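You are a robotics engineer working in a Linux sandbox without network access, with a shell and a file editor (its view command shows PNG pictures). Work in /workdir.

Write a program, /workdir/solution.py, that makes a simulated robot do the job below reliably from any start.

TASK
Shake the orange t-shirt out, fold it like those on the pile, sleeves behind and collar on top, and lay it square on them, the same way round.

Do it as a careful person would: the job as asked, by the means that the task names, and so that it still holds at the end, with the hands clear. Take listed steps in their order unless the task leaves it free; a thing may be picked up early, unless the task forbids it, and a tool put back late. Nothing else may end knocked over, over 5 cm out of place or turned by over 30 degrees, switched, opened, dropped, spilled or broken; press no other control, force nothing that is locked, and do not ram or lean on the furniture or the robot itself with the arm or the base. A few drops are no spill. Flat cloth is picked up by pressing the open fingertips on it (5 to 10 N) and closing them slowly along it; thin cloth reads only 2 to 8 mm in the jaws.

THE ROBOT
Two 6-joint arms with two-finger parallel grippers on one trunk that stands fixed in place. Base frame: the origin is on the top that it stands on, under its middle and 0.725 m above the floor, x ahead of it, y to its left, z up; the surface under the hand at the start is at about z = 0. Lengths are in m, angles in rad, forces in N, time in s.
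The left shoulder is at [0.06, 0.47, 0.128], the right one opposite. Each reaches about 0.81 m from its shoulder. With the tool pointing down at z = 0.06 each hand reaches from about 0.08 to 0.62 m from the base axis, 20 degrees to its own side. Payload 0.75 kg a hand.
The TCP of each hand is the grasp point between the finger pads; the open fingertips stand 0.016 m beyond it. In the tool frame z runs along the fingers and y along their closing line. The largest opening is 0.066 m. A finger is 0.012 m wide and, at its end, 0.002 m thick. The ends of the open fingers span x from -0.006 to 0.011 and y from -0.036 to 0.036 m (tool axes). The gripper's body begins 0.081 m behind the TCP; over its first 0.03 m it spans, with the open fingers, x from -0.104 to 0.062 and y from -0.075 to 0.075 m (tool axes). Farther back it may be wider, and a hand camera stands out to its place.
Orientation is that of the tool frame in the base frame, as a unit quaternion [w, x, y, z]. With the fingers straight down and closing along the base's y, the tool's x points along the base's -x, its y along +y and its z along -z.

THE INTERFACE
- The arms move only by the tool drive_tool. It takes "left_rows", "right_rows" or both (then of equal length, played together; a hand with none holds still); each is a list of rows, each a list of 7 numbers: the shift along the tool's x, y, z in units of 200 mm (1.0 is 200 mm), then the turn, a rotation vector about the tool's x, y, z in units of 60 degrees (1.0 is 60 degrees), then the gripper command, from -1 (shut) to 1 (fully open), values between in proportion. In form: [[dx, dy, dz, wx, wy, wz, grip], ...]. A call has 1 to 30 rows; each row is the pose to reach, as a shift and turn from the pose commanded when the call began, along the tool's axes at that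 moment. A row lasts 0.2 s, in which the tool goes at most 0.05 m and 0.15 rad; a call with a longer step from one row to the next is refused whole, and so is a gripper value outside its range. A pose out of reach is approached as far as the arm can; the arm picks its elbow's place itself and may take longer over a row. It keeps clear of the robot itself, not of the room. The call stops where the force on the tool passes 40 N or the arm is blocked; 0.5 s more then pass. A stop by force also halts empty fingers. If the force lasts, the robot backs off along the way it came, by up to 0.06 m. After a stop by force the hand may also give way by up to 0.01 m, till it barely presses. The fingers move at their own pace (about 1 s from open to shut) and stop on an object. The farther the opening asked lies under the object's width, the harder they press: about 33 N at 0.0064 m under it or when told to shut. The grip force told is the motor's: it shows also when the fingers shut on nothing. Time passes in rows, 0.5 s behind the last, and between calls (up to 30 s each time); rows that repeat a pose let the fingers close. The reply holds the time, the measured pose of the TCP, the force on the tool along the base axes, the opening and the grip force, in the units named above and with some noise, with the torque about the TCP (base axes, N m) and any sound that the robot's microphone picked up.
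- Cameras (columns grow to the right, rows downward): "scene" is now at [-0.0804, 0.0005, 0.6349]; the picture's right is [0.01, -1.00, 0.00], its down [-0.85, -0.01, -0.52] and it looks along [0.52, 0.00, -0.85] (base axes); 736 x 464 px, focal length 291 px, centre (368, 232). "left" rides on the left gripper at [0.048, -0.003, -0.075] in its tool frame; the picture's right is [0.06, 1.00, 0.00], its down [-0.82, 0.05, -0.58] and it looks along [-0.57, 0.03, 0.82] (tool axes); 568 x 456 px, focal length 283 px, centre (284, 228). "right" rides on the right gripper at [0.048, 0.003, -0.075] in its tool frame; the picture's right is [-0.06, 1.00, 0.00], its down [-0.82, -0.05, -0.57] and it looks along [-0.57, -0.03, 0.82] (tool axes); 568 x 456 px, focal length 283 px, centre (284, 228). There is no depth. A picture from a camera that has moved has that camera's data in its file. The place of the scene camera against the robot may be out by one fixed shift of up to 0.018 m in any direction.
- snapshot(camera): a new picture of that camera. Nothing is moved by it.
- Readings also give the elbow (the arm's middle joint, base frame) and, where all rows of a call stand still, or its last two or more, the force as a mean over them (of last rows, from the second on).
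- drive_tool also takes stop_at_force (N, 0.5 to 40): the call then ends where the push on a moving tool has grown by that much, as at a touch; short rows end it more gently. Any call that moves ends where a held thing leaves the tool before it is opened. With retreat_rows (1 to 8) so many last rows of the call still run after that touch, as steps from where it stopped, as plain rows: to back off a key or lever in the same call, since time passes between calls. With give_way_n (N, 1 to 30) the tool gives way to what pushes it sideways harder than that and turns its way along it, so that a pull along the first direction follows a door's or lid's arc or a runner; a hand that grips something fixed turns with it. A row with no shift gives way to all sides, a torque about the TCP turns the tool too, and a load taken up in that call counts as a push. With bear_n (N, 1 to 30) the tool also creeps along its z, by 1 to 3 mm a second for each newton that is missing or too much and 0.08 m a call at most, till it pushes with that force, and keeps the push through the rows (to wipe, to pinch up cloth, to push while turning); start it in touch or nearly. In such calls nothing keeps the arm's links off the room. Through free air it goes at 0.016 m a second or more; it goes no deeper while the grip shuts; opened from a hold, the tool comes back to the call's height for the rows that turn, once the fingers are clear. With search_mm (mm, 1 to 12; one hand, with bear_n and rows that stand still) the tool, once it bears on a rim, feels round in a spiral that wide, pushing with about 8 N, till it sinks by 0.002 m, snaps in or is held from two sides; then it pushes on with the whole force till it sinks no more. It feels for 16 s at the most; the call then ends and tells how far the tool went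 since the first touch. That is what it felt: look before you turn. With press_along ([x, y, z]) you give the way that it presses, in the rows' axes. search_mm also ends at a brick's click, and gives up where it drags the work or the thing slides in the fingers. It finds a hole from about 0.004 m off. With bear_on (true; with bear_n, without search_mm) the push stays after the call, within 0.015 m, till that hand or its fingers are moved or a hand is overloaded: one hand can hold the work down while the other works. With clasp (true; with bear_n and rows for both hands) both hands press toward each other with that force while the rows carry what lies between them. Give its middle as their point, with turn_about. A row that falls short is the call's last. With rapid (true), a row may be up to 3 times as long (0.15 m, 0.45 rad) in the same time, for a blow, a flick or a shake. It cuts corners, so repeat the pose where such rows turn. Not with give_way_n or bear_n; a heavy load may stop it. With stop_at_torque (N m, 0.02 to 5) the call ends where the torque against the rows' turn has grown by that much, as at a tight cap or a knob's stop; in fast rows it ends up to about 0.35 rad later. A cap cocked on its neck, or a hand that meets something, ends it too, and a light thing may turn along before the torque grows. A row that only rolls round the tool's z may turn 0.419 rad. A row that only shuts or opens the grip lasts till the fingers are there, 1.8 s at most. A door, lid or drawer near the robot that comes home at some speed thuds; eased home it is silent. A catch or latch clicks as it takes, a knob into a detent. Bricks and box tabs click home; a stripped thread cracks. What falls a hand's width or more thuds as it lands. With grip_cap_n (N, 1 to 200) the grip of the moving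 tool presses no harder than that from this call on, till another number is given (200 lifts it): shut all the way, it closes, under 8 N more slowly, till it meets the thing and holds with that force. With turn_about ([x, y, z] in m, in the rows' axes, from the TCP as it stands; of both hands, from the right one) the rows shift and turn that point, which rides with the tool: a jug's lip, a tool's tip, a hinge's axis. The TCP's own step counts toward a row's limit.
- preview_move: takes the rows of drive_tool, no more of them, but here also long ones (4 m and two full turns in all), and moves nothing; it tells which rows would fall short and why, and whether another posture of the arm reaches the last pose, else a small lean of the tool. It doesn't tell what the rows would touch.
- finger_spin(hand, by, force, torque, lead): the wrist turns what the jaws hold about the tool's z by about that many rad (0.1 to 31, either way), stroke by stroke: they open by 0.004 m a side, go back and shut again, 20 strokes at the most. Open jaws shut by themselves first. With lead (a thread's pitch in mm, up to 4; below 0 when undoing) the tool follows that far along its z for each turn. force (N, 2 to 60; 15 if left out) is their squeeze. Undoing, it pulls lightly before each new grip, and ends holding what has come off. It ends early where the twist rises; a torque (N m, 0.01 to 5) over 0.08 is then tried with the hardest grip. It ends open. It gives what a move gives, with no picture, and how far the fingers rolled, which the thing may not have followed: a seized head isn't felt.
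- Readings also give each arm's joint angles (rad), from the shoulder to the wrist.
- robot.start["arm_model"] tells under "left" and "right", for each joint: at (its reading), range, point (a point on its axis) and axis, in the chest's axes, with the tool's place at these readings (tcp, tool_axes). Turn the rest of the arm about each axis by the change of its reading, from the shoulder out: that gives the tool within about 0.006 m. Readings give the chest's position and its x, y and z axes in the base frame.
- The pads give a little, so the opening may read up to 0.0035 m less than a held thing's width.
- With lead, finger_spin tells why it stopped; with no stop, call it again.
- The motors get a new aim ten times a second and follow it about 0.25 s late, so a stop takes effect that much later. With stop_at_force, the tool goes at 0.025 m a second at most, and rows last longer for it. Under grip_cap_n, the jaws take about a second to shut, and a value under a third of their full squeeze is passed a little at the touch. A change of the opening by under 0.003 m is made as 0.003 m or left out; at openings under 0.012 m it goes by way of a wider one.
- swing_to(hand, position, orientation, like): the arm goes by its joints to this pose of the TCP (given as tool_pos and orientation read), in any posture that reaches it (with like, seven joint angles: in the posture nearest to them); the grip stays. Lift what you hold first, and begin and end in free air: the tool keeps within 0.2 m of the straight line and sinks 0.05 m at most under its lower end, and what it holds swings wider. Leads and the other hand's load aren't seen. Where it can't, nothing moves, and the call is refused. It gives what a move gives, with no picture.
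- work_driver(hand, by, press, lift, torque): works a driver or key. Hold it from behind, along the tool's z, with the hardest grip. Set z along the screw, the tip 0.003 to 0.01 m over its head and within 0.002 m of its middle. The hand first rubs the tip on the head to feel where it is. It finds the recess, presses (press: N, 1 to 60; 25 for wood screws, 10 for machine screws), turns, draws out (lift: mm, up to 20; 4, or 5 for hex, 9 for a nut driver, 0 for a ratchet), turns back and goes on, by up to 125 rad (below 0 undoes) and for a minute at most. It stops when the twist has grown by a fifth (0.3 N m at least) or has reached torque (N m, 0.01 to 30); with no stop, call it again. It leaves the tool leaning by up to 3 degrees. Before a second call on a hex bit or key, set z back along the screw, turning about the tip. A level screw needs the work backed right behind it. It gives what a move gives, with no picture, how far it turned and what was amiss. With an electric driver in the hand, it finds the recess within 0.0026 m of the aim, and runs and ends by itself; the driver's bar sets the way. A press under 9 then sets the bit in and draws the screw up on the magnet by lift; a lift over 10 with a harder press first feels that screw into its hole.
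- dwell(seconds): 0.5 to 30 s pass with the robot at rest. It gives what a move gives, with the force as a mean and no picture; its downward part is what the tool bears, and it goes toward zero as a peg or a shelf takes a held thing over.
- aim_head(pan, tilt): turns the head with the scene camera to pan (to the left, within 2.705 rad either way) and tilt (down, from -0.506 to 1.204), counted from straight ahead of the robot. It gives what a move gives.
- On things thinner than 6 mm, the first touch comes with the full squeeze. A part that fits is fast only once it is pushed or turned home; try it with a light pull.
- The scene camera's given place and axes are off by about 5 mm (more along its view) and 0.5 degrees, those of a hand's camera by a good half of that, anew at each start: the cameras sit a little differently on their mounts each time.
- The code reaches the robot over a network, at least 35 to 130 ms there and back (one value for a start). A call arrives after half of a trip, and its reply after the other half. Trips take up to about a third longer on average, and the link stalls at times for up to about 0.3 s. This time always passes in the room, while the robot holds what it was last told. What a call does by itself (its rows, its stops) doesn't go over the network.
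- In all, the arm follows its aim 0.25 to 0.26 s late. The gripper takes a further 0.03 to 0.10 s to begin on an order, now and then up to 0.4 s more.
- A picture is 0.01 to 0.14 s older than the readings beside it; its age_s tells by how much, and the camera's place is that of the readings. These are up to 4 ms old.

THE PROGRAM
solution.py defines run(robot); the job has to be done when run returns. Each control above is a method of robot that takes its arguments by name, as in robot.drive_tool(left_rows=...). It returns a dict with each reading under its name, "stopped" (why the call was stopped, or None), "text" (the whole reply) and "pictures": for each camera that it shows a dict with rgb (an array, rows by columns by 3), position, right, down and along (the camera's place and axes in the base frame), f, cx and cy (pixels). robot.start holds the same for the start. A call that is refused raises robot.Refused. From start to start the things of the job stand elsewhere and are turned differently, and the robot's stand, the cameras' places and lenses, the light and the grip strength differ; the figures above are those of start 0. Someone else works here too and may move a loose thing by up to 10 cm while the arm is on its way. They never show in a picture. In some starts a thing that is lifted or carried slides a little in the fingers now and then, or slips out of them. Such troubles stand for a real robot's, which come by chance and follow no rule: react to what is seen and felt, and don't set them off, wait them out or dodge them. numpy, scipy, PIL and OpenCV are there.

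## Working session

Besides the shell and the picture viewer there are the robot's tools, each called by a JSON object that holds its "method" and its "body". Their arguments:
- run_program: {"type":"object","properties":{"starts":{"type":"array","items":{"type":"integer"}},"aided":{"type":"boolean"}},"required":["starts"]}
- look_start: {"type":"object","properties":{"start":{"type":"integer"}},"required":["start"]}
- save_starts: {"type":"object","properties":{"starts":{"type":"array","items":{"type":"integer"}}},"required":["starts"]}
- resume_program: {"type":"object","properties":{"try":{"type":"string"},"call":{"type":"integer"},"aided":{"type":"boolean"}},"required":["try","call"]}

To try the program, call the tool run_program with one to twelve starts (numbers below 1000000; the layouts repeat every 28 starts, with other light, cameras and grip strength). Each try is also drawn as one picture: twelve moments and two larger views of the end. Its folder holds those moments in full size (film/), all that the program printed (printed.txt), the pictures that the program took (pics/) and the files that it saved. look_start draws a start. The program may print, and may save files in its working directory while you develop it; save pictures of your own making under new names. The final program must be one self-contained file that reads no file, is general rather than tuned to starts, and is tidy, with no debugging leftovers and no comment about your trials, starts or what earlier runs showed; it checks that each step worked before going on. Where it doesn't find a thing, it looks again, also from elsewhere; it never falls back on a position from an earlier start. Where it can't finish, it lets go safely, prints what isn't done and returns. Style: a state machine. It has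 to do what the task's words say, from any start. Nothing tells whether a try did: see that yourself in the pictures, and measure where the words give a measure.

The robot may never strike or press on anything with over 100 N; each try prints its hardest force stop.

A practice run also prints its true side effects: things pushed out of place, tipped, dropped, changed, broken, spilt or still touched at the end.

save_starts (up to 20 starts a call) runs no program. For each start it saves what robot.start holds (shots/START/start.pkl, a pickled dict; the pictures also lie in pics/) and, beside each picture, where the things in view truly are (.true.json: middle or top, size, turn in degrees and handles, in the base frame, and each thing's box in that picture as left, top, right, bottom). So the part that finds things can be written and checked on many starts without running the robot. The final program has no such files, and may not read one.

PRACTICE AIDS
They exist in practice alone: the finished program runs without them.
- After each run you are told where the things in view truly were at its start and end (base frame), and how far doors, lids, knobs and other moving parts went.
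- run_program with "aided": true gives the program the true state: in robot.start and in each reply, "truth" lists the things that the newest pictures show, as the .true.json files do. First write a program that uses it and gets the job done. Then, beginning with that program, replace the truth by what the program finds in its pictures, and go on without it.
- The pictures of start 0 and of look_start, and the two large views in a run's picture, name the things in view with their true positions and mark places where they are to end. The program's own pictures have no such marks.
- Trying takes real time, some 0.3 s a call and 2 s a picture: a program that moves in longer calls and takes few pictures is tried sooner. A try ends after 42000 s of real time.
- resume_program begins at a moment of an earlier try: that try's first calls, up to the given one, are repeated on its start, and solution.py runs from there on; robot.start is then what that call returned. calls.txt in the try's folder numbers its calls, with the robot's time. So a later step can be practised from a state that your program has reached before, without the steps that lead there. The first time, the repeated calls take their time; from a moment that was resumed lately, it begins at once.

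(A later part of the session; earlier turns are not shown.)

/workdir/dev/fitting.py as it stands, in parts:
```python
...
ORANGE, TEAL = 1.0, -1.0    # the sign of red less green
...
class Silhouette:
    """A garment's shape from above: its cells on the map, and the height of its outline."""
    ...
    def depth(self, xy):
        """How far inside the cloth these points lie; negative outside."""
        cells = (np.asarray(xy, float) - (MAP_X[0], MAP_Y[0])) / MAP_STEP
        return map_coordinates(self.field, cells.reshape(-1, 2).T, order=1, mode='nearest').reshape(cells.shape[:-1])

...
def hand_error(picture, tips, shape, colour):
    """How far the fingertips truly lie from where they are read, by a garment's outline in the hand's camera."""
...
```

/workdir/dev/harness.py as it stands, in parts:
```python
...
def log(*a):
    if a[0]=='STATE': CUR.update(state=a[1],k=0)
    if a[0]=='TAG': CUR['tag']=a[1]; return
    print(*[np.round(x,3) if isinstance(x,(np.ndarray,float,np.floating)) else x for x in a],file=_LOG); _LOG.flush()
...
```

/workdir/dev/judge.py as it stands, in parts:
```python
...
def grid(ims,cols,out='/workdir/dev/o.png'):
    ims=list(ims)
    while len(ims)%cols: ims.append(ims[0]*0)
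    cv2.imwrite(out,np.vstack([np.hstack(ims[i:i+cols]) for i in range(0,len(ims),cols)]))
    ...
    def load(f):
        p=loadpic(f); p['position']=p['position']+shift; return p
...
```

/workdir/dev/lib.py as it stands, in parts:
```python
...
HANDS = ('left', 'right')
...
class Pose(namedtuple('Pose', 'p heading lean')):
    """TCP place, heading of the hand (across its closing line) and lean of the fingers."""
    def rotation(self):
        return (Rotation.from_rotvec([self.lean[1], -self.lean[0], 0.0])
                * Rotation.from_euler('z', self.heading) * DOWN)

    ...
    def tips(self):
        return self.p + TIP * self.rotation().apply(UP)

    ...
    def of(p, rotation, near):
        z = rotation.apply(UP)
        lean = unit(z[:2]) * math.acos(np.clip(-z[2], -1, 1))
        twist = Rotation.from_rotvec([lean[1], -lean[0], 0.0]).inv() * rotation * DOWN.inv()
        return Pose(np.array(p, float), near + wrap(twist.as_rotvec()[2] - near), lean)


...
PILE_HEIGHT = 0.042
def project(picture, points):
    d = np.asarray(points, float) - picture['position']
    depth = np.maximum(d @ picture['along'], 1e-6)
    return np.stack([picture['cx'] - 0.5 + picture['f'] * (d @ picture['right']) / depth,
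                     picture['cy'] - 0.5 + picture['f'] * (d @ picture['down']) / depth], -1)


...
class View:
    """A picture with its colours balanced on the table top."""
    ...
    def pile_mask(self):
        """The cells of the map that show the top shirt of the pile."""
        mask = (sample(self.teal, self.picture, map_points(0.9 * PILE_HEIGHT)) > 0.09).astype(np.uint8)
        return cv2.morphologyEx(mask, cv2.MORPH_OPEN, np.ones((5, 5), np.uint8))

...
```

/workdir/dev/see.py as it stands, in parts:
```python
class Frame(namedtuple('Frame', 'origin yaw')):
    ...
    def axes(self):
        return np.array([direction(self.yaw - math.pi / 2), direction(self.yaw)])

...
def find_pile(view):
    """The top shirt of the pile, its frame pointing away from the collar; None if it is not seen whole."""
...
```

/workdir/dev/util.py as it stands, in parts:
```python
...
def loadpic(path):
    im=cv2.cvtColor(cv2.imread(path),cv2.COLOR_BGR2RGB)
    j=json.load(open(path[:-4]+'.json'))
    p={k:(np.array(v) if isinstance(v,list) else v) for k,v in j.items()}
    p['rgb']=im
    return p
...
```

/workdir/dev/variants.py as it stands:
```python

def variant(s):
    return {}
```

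{"method": "run_program", "body": {"starts": [0,1,2,3,4,5,6,7,8,9,10,11], "aided": true}}

```text
start 0: the program ran to its end; ended at 15 s after 21 calls; force stops 0; side effects: none; picture: runs/027_start0/film.png
truly, at the start (base frame, m): orange t-shirt middle [0.147, 0.124, 0.03], its own corners (two of the hem, then the upper outer ends) [[0.174, 0.148, 0.002], [0.219, 0.11, 0.002], [0.197, 0.145, 0.023], [0.129, 0.094, 0.001]], the middle of its top edge [0.184, 0.062, 0.003], 21% lying open
truly, at the end (base frame, m): orange t-shirt middle [0.147, 0.124, 0.03], its own corners (two of the hem, then the upper outer ends) [[0.174, 0.148, 0.002], [0.219, 0.11, 0.002], [0.197, 0.145, 0.023], [0.129, 0.094, 0.001]], the middle of its top edge [0.184, 0.062, 0.003], 21% lying open; folded teal t-shirt middle [0.48, -0.131, 0.031], turned 136.0 degrees; folded blue t-shirt middle [0.484, -0.132, 0.01], turned 134.0 degrees

start 1: the program ran to its end; ended at 14 s after 21 calls; force stops 0; side effects: none; picture: runs/027_start1/film.png
truly, at the start (base frame, m): orange t-shirt middle [0.129, 0.221, 0.03], its own corners (two of the hem, then the upper outer ends) [[0.161, 0.238, 0.002], [0.197, 0.191, 0.002], [0.182, 0.231, 0.023], [0.105, 0.196, 0.001]], the middle of its top edge [0.152, 0.152, 0.003], 21% lying open
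truly, at the end (base frame, m): orange t-shirt middle [0.129, 0.221, 0.03], its own corners (two of the hem, then the upper outer ends) [[0.161, 0.238, 0.002], [0.197, 0.191, 0.002], [0.182, 0.231, 0.023], [0.105, 0.196, 0.001]], the middle of its top edge [0.152, 0.152, 0.003], 21% lying open; folded teal t-shirt middle [0.48, -0.06, 0.031], turned 136.0 degrees; folded blue t-shirt middle [0.484, -0.061, 0.01], turned 134.0 degrees

start 2: the program ran to its end; ended at 15 s after 21 calls; force stops 0; side effects: none; picture: runs/027_start2/film.png
truly, at the start (base frame, m): orange t-shirt middle [0.116, 0.174, 0.03], its own corners (two of the hem, then the upper outer ends) [[0.144, 0.197, 0.002], [0.188, 0.158, 0.002], [0.166, 0.194, 0.023], [0.097, 0.145, 0.001]], the middle of its top edge [0.151, 0.112, 0.003], 21% lying open
truly, at the end (base frame, m): orange t-shirt middle [0.116, 0.174, 0.03], its own corners (two of the hem, then the upper outer ends) [[0.144, 0.197, 0.002], [0.188, 0.158, 0.002], [0.166, 0.194, 0.023], [0.097, 0.145, 0.001]], the middle of its top edge [0.151, 0.112, 0.003], 21% lying open; folded teal t-shirt middle [0.48, -0.131, 0.031], turned 136.0 degrees; folded blue t-shirt middle [0.484, -0.132, 0.01], turned 134.0 degrees

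start 3: the program ran to its end; ended at 15 s after 21 calls; force stops 0; side effects: none; picture: runs/027_start3/film.png
truly, at the start (base frame, m): orange t-shirt middle [0.11, 0.153, 0.03], its own corners (two of the hem, then the upper outer ends) [[0.143, 0.17, 0.002], [0.178, 0.123, 0.002], [0.164, 0.162, 0.023], [0.087, 0.129, 0.001]], the middle of its top edge [0.132, 0.085, 0.003], 21% lying open
truly, at the end (base frame, m): orange t-shirt middle [0.11, 0.153, 0.03], its own corners (two of the hem, then the upper outer ends) [[0.143, 0.17, 0.002], [0.178, 0.123, 0.002], [0.164, 0.162, 0.023], [0.087, 0.129, 0.001]], the middle of its top edge [0.132, 0.085, 0.003], 21% lying open; folded teal t-shirt middle [0.48, -0.131, 0.031], turned 136.0 degrees; folded blue t-shirt middle [0.484, -0.132, 0.01], turned 134.0 degrees

start 4: the program ran to its end; ended at 14 s after 21 calls; force stops 0; side effects: none; picture: runs/027_start4/film.png
truly, at the start (base frame, m): orange t-shirt middle [0.207, 0.193, 0.03], its own corners (two of the hem, then the upper outer ends) [[0.237, 0.215, 0.002], [0.278, 0.173, 0.002], [0.259, 0.21, 0.023], [0.187, 0.165, 0.001]], the middle of its top edge [0.239, 0.129, 0.003], 21% lying open
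truly, at the end (base frame, m): orange t-shirt middle [0.207, 0.193, 0.03], its own corners (two of the hem, then the upper outer ends) [[0.237, 0.215, 0.002], [0.278, 0.173, 0.002], [0.259, 0.21, 0.023], [0.187, 0.165, 0.001]], the middle of its top edge [0.239, 0.129, 0.003], 21% lying open; folded teal t-shirt middle [0.48, -0.131, 0.031], turned 136.0 degrees; folded blue t-shirt middle [0.484, -0.132, 0.01], turned 134.0 degrees

start 5: the program ran to its end; ended at 14 s after 21 calls; force stops 0; side effects: none; picture: runs/027_start5/film.png
truly, at the start (base frame, m): orange t-shirt middle [0.163, 0.157, 0.03], its own corners (two of the hem, then the upper outer ends) [[0.197, 0.17, 0.002], [0.227, 0.119, 0.002], [0.218, 0.16, 0.023], [0.137, 0.135, 0.001]], the middle of its top edge [0.178, 0.086, 0.003], 21% lying open
truly, at the end (base frame, m): orange t-shirt middle [0.163, 0.157, 0.03], its own corners (two of the hem, then the upper outer ends) [[0.197, 0.17, 0.002], [0.227, 0.119, 0.002], [0.218, 0.16, 0.023], [0.137, 0.135, 0.001]], the middle of its top edge [0.178, 0.086, 0.003], 21% lying open; folded teal t-shirt middle [0.48, -0.06, 0.031], turned 136.0 degrees; folded blue t-shirt middle [0.484, -0.061, 0.01], turned 134.0 degrees

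start 6: the program ran to its end; ended at 15 s after 21 calls; force stops 0; side effects: none; picture: runs/027_start6/film.png
truly, at the start (base frame, m): orange t-shirt middle [0.111, 0.254, 0.03], its own corners (two of the hem, then the upper outer ends) [[0.145, 0.269, 0.002], [0.178, 0.22, 0.002], [0.166, 0.26, 0.023], [0.087, 0.231, 0.001]], the middle of its top edge [0.13, 0.184, 0.003], 21% lying open
truly, at the end (base frame, m): orange t-shirt middle [0.111, 0.254, 0.03], its own corners (two of the hem, then the upper outer ends) [[0.145, 0.269, 0.002], [0.178, 0.22, 0.002], [0.166, 0.26, 0.023], [0.087, 0.231, 0.001]], the middle of its top edge [0.13, 0.184, 0.003], 21% lying open; folded teal t-shirt middle [0.445, -0.095, 0.031], turned 136.0 degrees; folded blue t-shirt middle [0.448, -0.097, 0.01], turned 134.0 degrees

start 7: the program ran to its end; ended at 16 s after 21 calls; force stops 0; side effects: none; picture: runs/027_start7/film.png
truly, at the start (base frame, m): orange t-shirt middle [0.164, 0.262, 0.03], its own corners (two of the hem, then the upper outer ends) [[0.201, 0.265, 0.002], [0.215, 0.208, 0.002], [0.217, 0.249, 0.023], [0.133, 0.248, 0.001]], the middle of its top edge [0.158, 0.19, 0.003], 21% lying open
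truly, at the end (base frame, m): orange t-shirt middle [0.164, 0.262, 0.03], its own corners (two of the hem, then the upper outer ends) [[0.201, 0.265, 0.002], [0.215, 0.208, 0.002], [0.217, 0.249, 0.023], [0.133, 0.248, 0.001]], the middle of its top edge [0.158, 0.19, 0.003], 21% lying open; folded teal t-shirt middle [0.48, -0.06, 0.031], turned 136.0 degrees; folded blue t-shirt middle [0.484, -0.061, 0.01], turned 134.0 degrees

start 8: the program ran to its end; ended at 15 s after 21 calls; force stops 0; side effects: none; picture: runs/027_start8/film.png
truly, at the start (base frame, m): orange t-shirt middle [0.129, 0.133, 0.03], its own corners (two of the hem, then the upper outer ends) [[0.165, 0.135, 0.002], [0.178, 0.077, 0.002], [0.181, 0.119, 0.023], [0.097, 0.12, 0.001]], the middle of its top edge [0.121, 0.061, 0.003], 21% lying open
truly, at the end (base frame, m): orange t-shirt middle [0.129, 0.133, 0.03], its own corners (two of the hem, then the upper outer ends) [[0.165, 0.135, 0.002], [0.178, 0.077, 0.002], [0.181, 0.119, 0.023], [0.097, 0.12, 0.001]], the middle of its top edge [0.121, 0.061, 0.003], 21% lying open; folded teal t-shirt middle [0.48, -0.131, 0.031], turned 136.0 degrees; folded blue t-shirt middle [0.484, -0.132, 0.01], turned 134.0 degrees

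start 9: the program ran to its end; ended at 16 s after 21 calls; force stops 0; side effects: none; picture: runs/027_start9/film.png
truly, at the start (base frame, m): orange t-shirt middle [0.126, 0.233, 0.03], its own corners (two of the hem, then the upper outer ends) [[0.163, 0.235, 0.002], [0.175, 0.178, 0.002], [0.179, 0.219, 0.023], [0.094, 0.221, 0.001]], the middle of its top edge [0.118, 0.162, 0.003], 21% lying open
truly, at the end (base frame, m): orange t-shirt middle [0.126, 0.233, 0.03], its own corners (two of the hem, then the upper outer ends) [[0.163, 0.235, 0.002], [0.175, 0.178, 0.002], [0.179, 0.219, 0.023], [0.094, 0.221, 0.001]], the middle of its top edge [0.118, 0.162, 0.003], 21% lying open; folded teal t-shirt middle [0.48, -0.131, 0.031], turned 136.0 degrees; folded blue t-shirt middle [0.484, -0.132, 0.01], turned 134.0 degrees

start 10: the program ran to its end; ended at 15 s after 21 calls; force stops 0; side effects: none; picture: runs/027_start10/film.png
truly, at the start (base frame, m): orange t-shirt middle [0.136, 0.215, 0.03], its own corners (two of the hem, then the upper outer ends) [[0.168, 0.232, 0.002], [0.203, 0.185, 0.002], [0.19, 0.225, 0.023], [0.112, 0.19, 0.001]], the middle of its top edge [0.158, 0.147, 0.003], 21% lying open
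truly, at the end (base frame, m): orange t-shirt middle [0.136, 0.215, 0.03], its own corners (two of the hem, then the upper outer ends) [[0.168, 0.232, 0.002], [0.203, 0.185, 0.002], [0.19, 0.225, 0.023], [0.112, 0.19, 0.001]], the middle of its top edge [0.158, 0.147, 0.003], 21% lying open; folded teal t-shirt middle [0.48, -0.06, 0.031], turned 136.0 degrees; folded blue t-shirt middle [0.484, -0.061, 0.01], turned 134.0 degrees

start 11: the program ran to its end; ended at 16 s after 21 calls; force stops 0; side effects: none; picture: runs/027_start11/film.png
truly, at the start (base frame, m): orange t-shirt middle [0.133, 0.211, 0.03], its own corners (two of the hem, then the upper outer ends) [[0.163, 0.232, 0.002], [0.204, 0.19, 0.002], [0.185, 0.227, 0.023], [0.113, 0.184, 0.001]], the middle of its top edge [0.164, 0.146, 0.003], 21% lying open
truly, at the end (base frame, m): orange t-shirt middle [0.133, 0.211, 0.03], its own corners (two of the hem, then the upper outer ends) [[0.163, 0.232, 0.002], [0.204, 0.19, 0.002], [0.185, 0.227, 0.023], [0.113, 0.184, 0.001]], the middle of its top edge [0.164, 0.146, 0.003], 21% lying open; folded teal t-shirt middle [0.48, -0.06, 0.031], turned 136.0 degrees; folded blue t-shirt middle [0.484, -0.061, 0.01], turned 134.0 degrees
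```

```bash
cd /workdir/dev; python3 - <<'E'
import re,numpy as np,cv2,glob
from judge import grid
num=lambda s:[float(x) for x in re.findall(r'-?\d+\.?\d*(?:e-?\d+)?',s)]
for s in range(12):
    L=open(f'/workdir/runs/027_start{s}/log.txt').read().splitlines()
    G=[num(l[8:]) for l in L if l.startswith('GAUGE')]; F=[num(l)[-1] for l in L if l.startswith('SIGHT')]
    G=np.array(G); print('%2d'%s,'Ls',G[:,1].round(0),'Rs',G[:,3].round(0),'Lt',G[:,0].round(0),'Rt',G[:,2].round(0),'fit',np.round(F,1))
ims=[]
for s in(0,1):
  for f in sorted(glob.glob(f'/workdir/runs/027_start{s}/pics/*.png'))[-10:]: ims.append(cv2.resize(cv2.imread(f),None,fx=.6,fy=.6))
grid(ims[0:10:2]+ims[1:10:2]+ims[10::2]+ims[11::2],5)
E
grep "#" ../runs/027_start0/log.txt | tail -8
```

```text
 0 Ls [  0.   0.   0. -12.   2.] Rs [ 9.  7. -2.  1.  9.] Lt [ 0.  0.  0. -8. 12.] Rt [10. 11. -0. 15. 12.] fit [0.5 1.  0.8 1.  0.4 0.9 0.8 0.9 0.6 1. ]
  #14 snap right [[0.174, 0.148, 0.002], [0.219, 0.11, 0.002], [0.197, 0.145, 0.023], [0.129, 0.094, 0.001]] [0.184, 0.062, 0.003] 0.21
  #15 t=11.8 (14s) n=5 | l [0.454, -0.075, 0.122] F[10.7, -15.3, 0.0] w0.0559 | r [0.527, -0.16, 0.142] F[-16.5, -13.0, -4.7] w0.0559 
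  #16 snap left [[0.174, 0.148, 0.002], [0.219, 0.11, 0.002], [0.197, 0.145, 0.023], [0.129, 0.094, 0.001]] [0.184, 0.062, 0.003] 0.21
  #17 snap right [[0.174, 0.148, 0.002], [0.219, 0.11, 0.002], [0.197, 0.145, 0.023], [0.129, 0.094, 0.001]] [0.184, 0.062, 0.003] 0.21
  #18 t=13.4 (17s) n=4 | l [0.522, -0.028, 0.081] F[-11.7, 10.6, 0.0] w0.0559 | r [0.57, -0.093, 0.09] F[2.8, 1.5, 3.7] w0.0559 
  #19 snap left [[0.174, 0.148, 0.002], [0.219, 0.11, 0.002], [0.197, 0.145, 0.023], [0.129, 0.094, 0.001]] [0.184, 0.062, 0.003] 0.21
  #20 snap right [[0.174, 0.148, 0.002], [0.219, 0.11, 0.002], [0.197, 0.145, 0.023], [0.129, 0.094, 0.001]] [0.184, 0.062, 0.003] 0.21
  #21 t=14.6 (20s) n=2 rapid | l [0.454, -0.072, 0.137] F[-0.1, -1.5, -4.7] w0.0559 | r [0.534, -0.15, 0.147] F[-1.0, -0.8, -4.8] w0.0559 Traceback (most recent call last):
  File "<stdin>", line 7, in <module>
ValueError: setting an array element with a sequence. The requested array has an inhomogeneous shape after 1 dimensions. The detected shape was (5,) + inhomogeneous part.
```

View /workdir/dev/o.png

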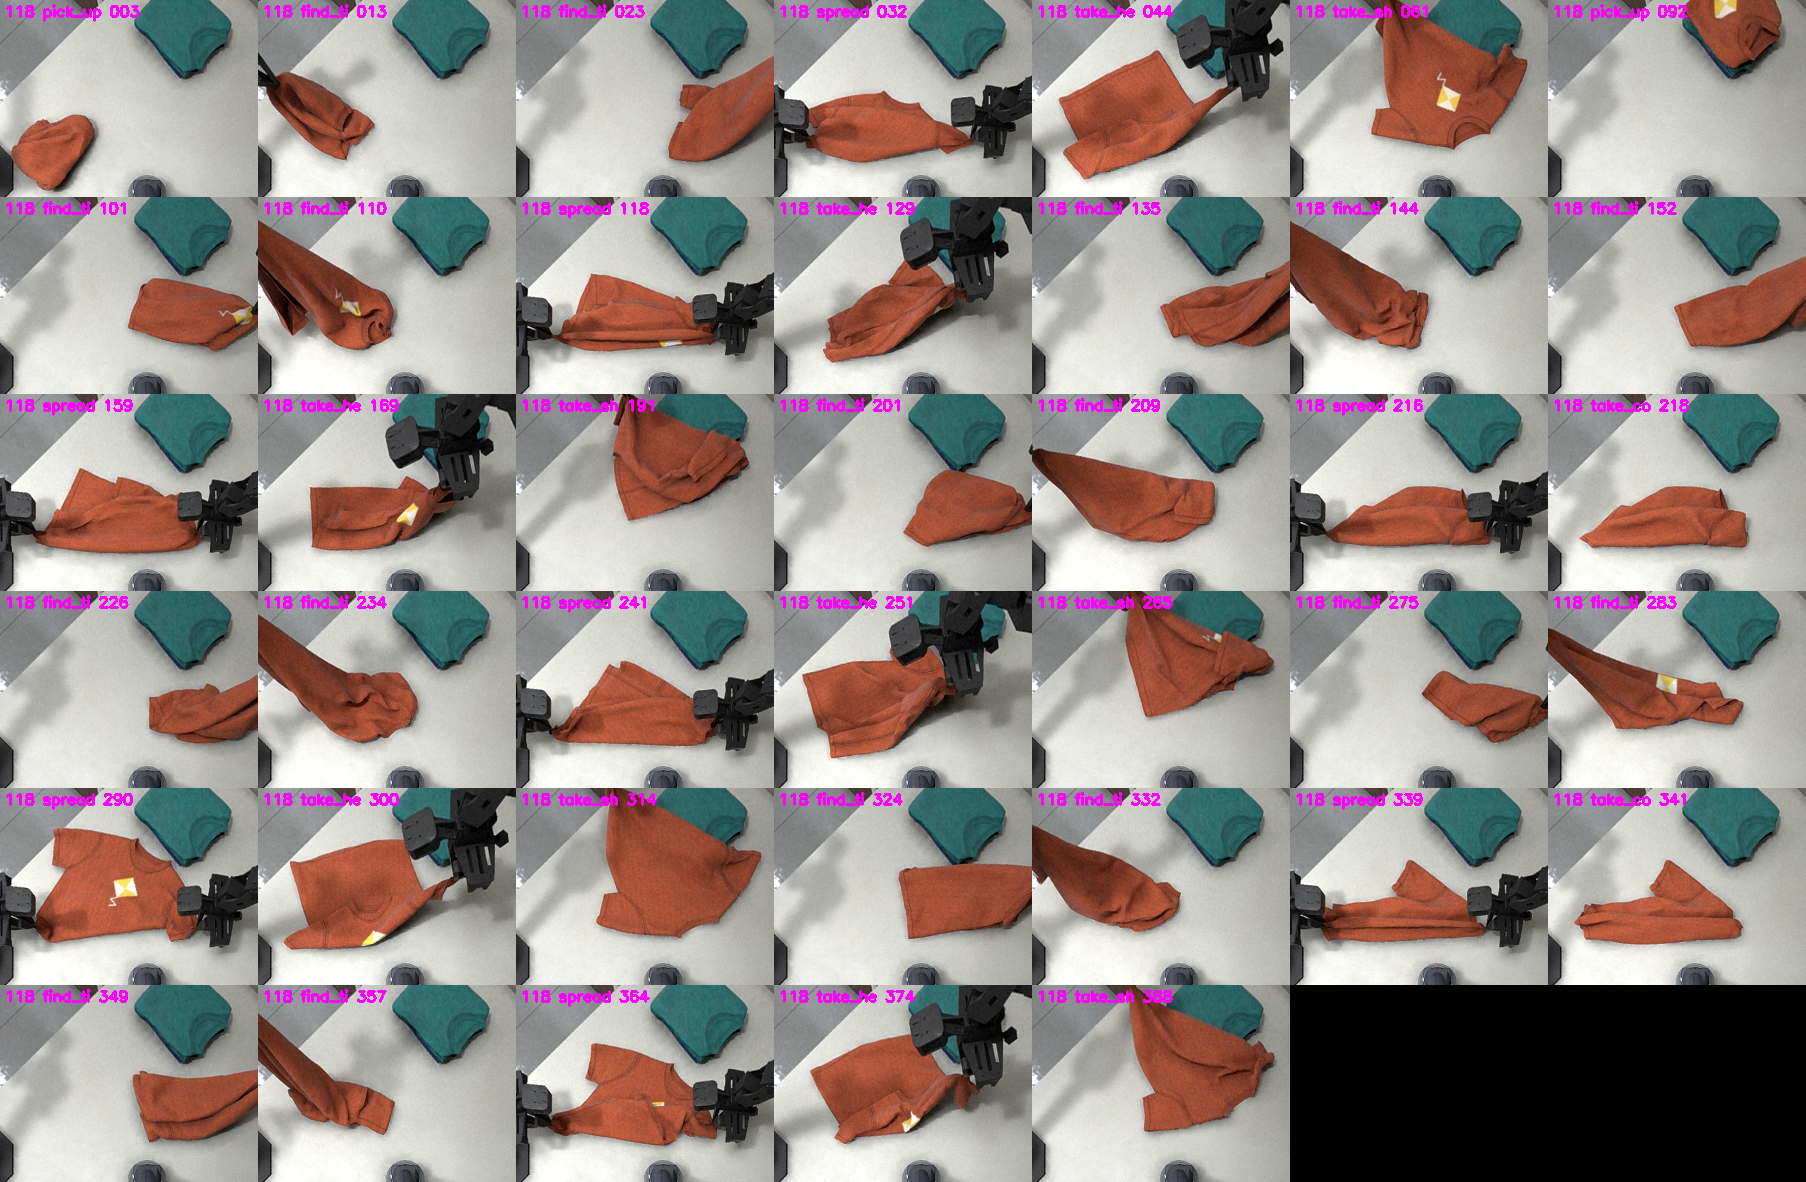

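```bash
cd /workdir/dev; cat > z7.py <<'E'
import pickle,glob,time,sys,re
Q=[]; log=lambda *a:Q.append(a)
exec(open('lib.py').read()); exec(open('see.py').read()); exec(open('fitting.py').read())
import os; os.environ['SOL']='/workdir/dev/solution_023.py'
from util import loadpic
from judge import grid
num=lambda s:[float(x) for x in re.findall(r'-?\d+\.?\d*(?:e-?\d+)?',s)]
def pose(r,h): return Pose.of(r[h+'_tool_pos'],Rotation.from_quat(np.roll(r[h+'_orientation'],-1)),0)
def data(s):
    d=f'/workdir/runs/027_start{s}/'; rec=pickle.load(open(d+'rec.pkl','rb')); L=open(d+'log.txt').read().splitlines()
    snaps=[([x for x in rec[:i] if x[0]=='drive_tool'] or [None])[-1] for i,r in enumerate(rec) if r[0]=='snapshot'][-11:]; fs=sorted(glob.glob(d+'pics/*.png'))[-11:]
    m=np.array(num([l for l in L if l.startswith('MOUNT')][0])).reshape(2,3)/1e3; cam=np.array(num([l for l in L if l.startswith('CAM')][0]))
    sc=loadpic(fs[0]); sc['position']=sc['position']+cam; v=View(sc); out=[]
    for k in range(1,11):
        h=HANDS[(k-1)%2]; p=loadpic(fs[k]); q=pose(snaps[k][3],h); p['position']=p['position']+q.rotation().apply(m[(k-1)%2]); out.append((h,p,q))
    return v,out
def overlay(p,q,shape,d,rv):
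    turn=Rotation.from_rotvec(rv); P=dict(p,position=q.tips()+d+turn.apply(p['position']-q.tips()),**{a:turn.apply(p[a]) for a in('right','down','along')})
    im=cv2.cvtColor(p['rgb'],cv2.COLOR_RGB2BGR); e=shape.points[abs(shape.depth(shape.points))<.0015]
    for u in project(P,np.column_stack([e,np.full(len(e),shape.height)])): cv2.circle(im,tuple(np.clip(u,-999,999).round().astype(int).tolist()),2,(255,0,255),-1)
    return cv2.resize(im,None,fx=.6,fy=.6,interpolation=cv2.INTER_AREA)
if __name__=='__main__':
  ims=[]
  for s in range(12):
    v,D=data(s); shape=Silhouette(v.pile_mask(),PILE_HEIGHT); F=find_pile(v).frame; E=[]
    for h,p,q in D:
        Q.clear(); hand_error(p,q.tips(),shape,TEAL); a=Q[-1] if Q else (0,np.zeros(3),np.zeros(3),0,0)
        E.append([*(F.axes()@a[1][:2]),a[4]])
        if s<2: ims.append(overlay(p,q,shape,a[1]/1e3,np.radians(a[2])))
    E=np.array(E); f=lambda x:' '.join('%3.0f'%k for k in x)
    print('%2d'%s,'Ls',f(E[0::2,1]),'| Rs',f(E[1::2,1]),'| Lt',f(E[0::2,0]),'| Rt',f(E[1::2,0]),'| fit',f(10*E[0::2,2]),'/',f(10*E[1::2,2]))
  grid(ims[0:10:2]+ims[1:10:2]+ims[10::2]+ims[11::2],5)
E
python3 z7.py
```

```text
 0 Ls   6  -8 -17 -12   2 | Rs   9   7  -0  -1   9 | Lt   5 -35 -19  -8   9 | Rt  10  11   3  14  12 | fit   5   8   4   8   6 /  10  10   8   9  10
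 1 Ls  -5  -6  -6  -7   1 | Rs  -0  -0 -16 -14  -1 | Lt -12 -33 -11 -14  -1 | Rt  12  11   1   9  13 | fit   6   9   6   7   6 /  10  10  10   8  10
 2 Ls  -3  -6  -3  -3  -3 | Rs   6   7  -4  -6   5 | Lt -19 -28  12  -9   8 | Rt   7   6  -3   8   9 | fit   7  10  10  10  10 /  10  10   9   9  10
 3 Ls  -6  -6 -11 -12   0 | Rs   3   3 -11 -14   3 | Lt -16 -18 -20  -5  -1 | Rt  11  10  -1   8  11 | fit   5   7   4   6   5 /  10  10  10   9  10
 4 Ls   3   2 -11  -4   2 | Rs   8   7  -8  -7   7 | Lt   6  -1  -8 -19  28 | Rt   5   4 -12   2   4 | fit   6   4   4   6   6 /  10  10  10   8  10
 5 Ls  -1 -10 -17  -1  -2 | Rs   0  -0 -13  -5  -0 | Lt  16 -14  -0 -12  34 | Rt   6   6 -11   2   8 | fit   7   8   5  10   7 /  10  10  10   9  10
 6 Ls  14   0   2  21  16 | Rs   3   2  -9  -5   3 | Lt  -6   0  29   2  -5 | Rt   9   8   1  15   9 | fit   6   0   5   7   6 /  10  10  10   9  10
 7 Ls  -9 -14 -13 -14  -8 | Rs   2   2  -9  -7   1 | Lt  -9 -21 -17 -14 -13 | Rt   6   6   1  -4   4 | fit   6   6   7   6   5 /  10  10   7   9  10
 8 Ls  -1  10 -17  14  -1 | Rs   8   3  -6 -12   2 | Lt  16  -6  -7   7  51 | Rt   7   7  -4   6   8 | fit   6   5   5   9  10 /  10  10  10   9  10
 9 Ls   7  -2 -19 -13  -4 | Rs   2   3 -11 -18   2 | Lt   1  -6 -13 -11  25 | Rt  10   9  -2   6   9 | fit   4   6   6   8   6 /  10  10  10   9  10
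10 Ls   2  -6 -18  13   1 | Rs  13  13  -2   3  12 | Lt  14  -1 -15  -5   3 | Rt   4   5  -9  -2   7 | fit   6   5   7   9   6 /  10  10   8  10  10
11 Ls   7  -0 -10 -11  -2 | Rs   3   2 -12 -14   2 | Lt  13 -31 -21 -19  32 | Rt   8   7   3   2   9 | fit   4   6   6   6  10 /  10  10   9   8  10
```

View /workdir/dev/o.png

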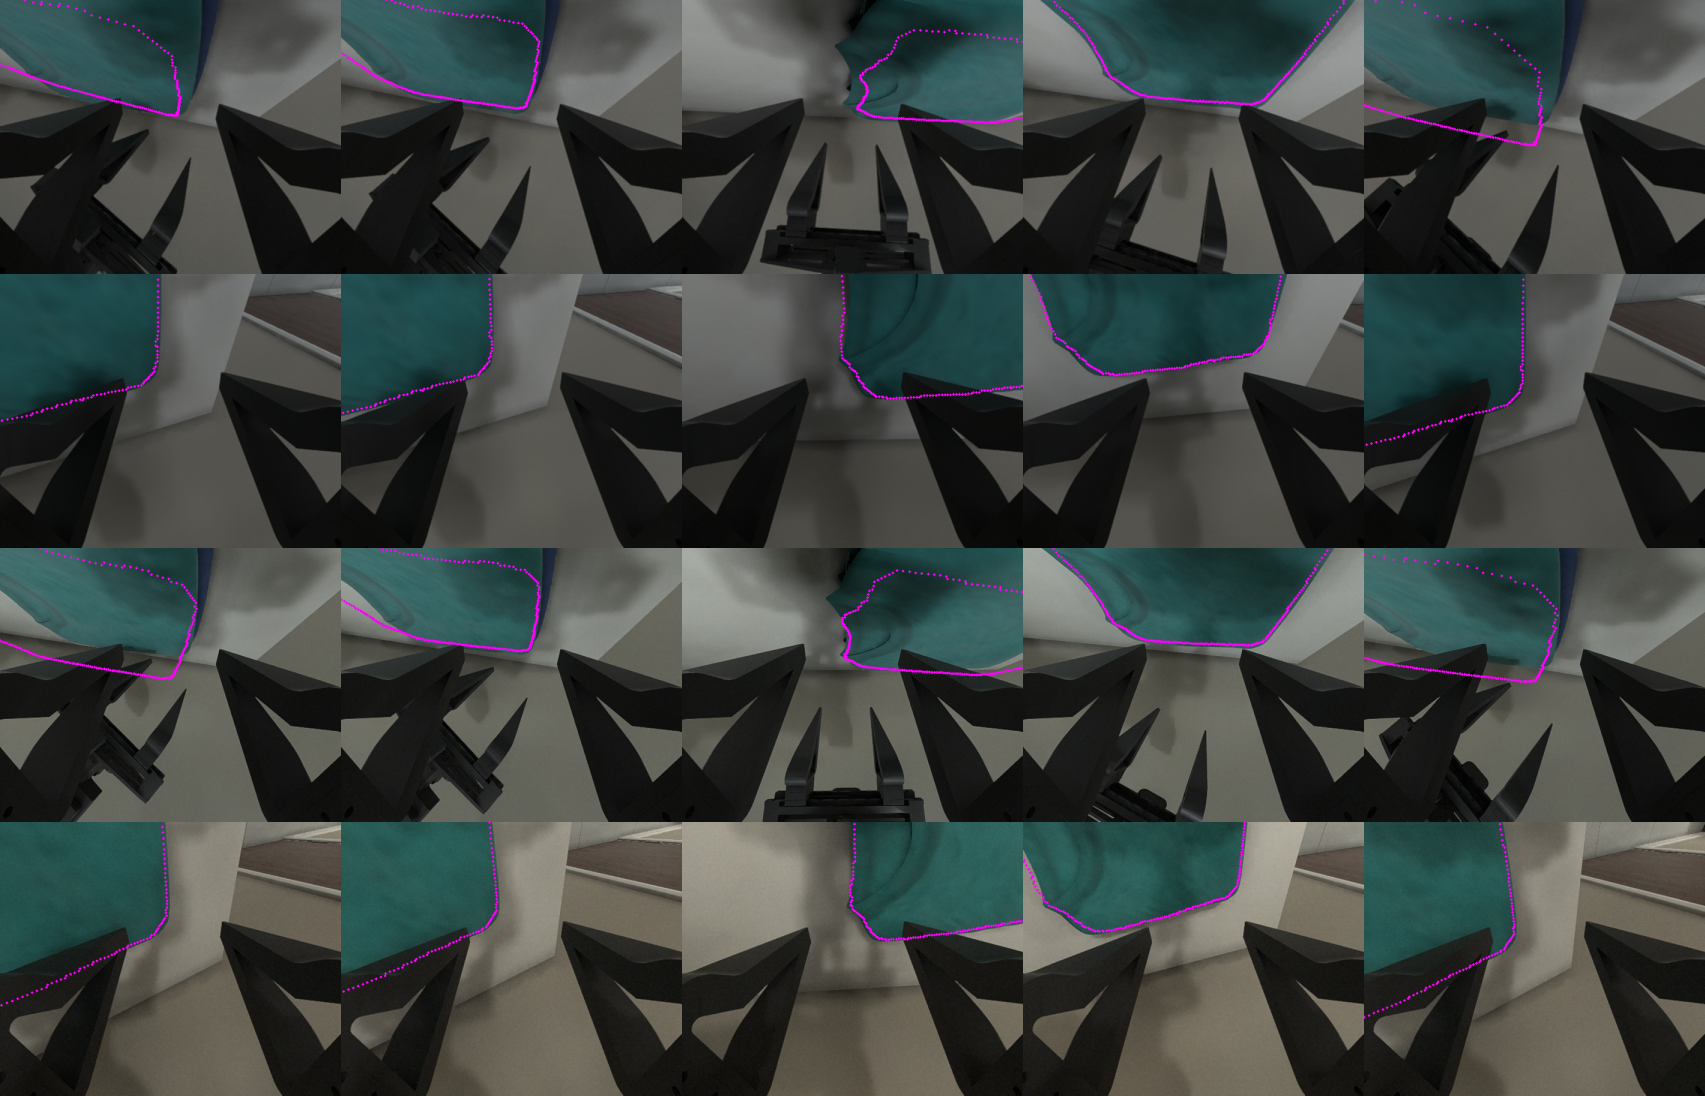

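```bash
cd /workdir; ls; ls dev; wc -l dev/{head,lib,see,fitting,job}.py; cat dev/final.sh dev/build.sh
```

```text
dev
pics
runs
shots
solution.py
start0
base0.py
build.sh
cal.py
carve.py
cs
cs2.py
div.py
dry.py
e1.py
e2.py
e3.py
e4.py
e5.py
e6.py
e7.py
endm.py
fake.py
final.sh
fitting.py
fitting_013.py
fitting_018.py
fitting_019.py
fitting_020.py
fitting_021.py
fitting_023.py
fr.py
hang.py
harness.py
head.py
ids.py
job.py
job_015.py
job_016.py
job_017.py
job_018.py
job_019.py
job_020.py
job_021.py
job_023.py
judge.py
kin.py
lag.py
lib.py
lib_013.py
lib_015.py
lib_016.py
lib_018.py
lib_019.py
lib_020.py
lib_021.py
lib_023.py
log.txt
m1.py
m2.py
m3.py
m4.py
m5.py
m6.py
mont.py
o.png
o1.png
o2.png
ov.py
pw.py
rel.py
replay.py
see.py
see_018.py
see_019.py
see_020.py
see_021.py
see_023.py
sh.py
sheet.py
sheet0.png
sheet1.png
sho.py
solution_023.py
syn.py
t1.py
t10.py
t11.py
t12.py
t13.py
t14.py
t15.py
t2.py
t3.py
t4.py
t5.py
t6.py
t7.py
t8.py
t9.py
tg.py
util.py
variants.py
x1.py
x2.py
x3.py
xb.sh
xdry.py
xs.py
y1.py
y2.py
yk.pkl
yk.py
yk2.py
yk3.py
z1.py
z2.py
z3.py
z4.py
z5.py
z6.py
z7.py
    7 dev/head.py
  347 dev/lib.py
   85 dev/see.py
  109 dev/fitting.py
  538 dev/job.py
 1086 total
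cd /workdir/dev; cat head.py lib.py see.py fitting.py job.py | grep -v '#dev$' | python3 -c "
import sys,re; s=sys.stdin.read(); s=re.sub(r'\n{4,}','\n\n\n',s); open('../solution.py','w').write(s)"
cd /workdir/dev; cat lib.py see.py fitting.py harness.py ids.py variants.py job.py > ../solution.py
```

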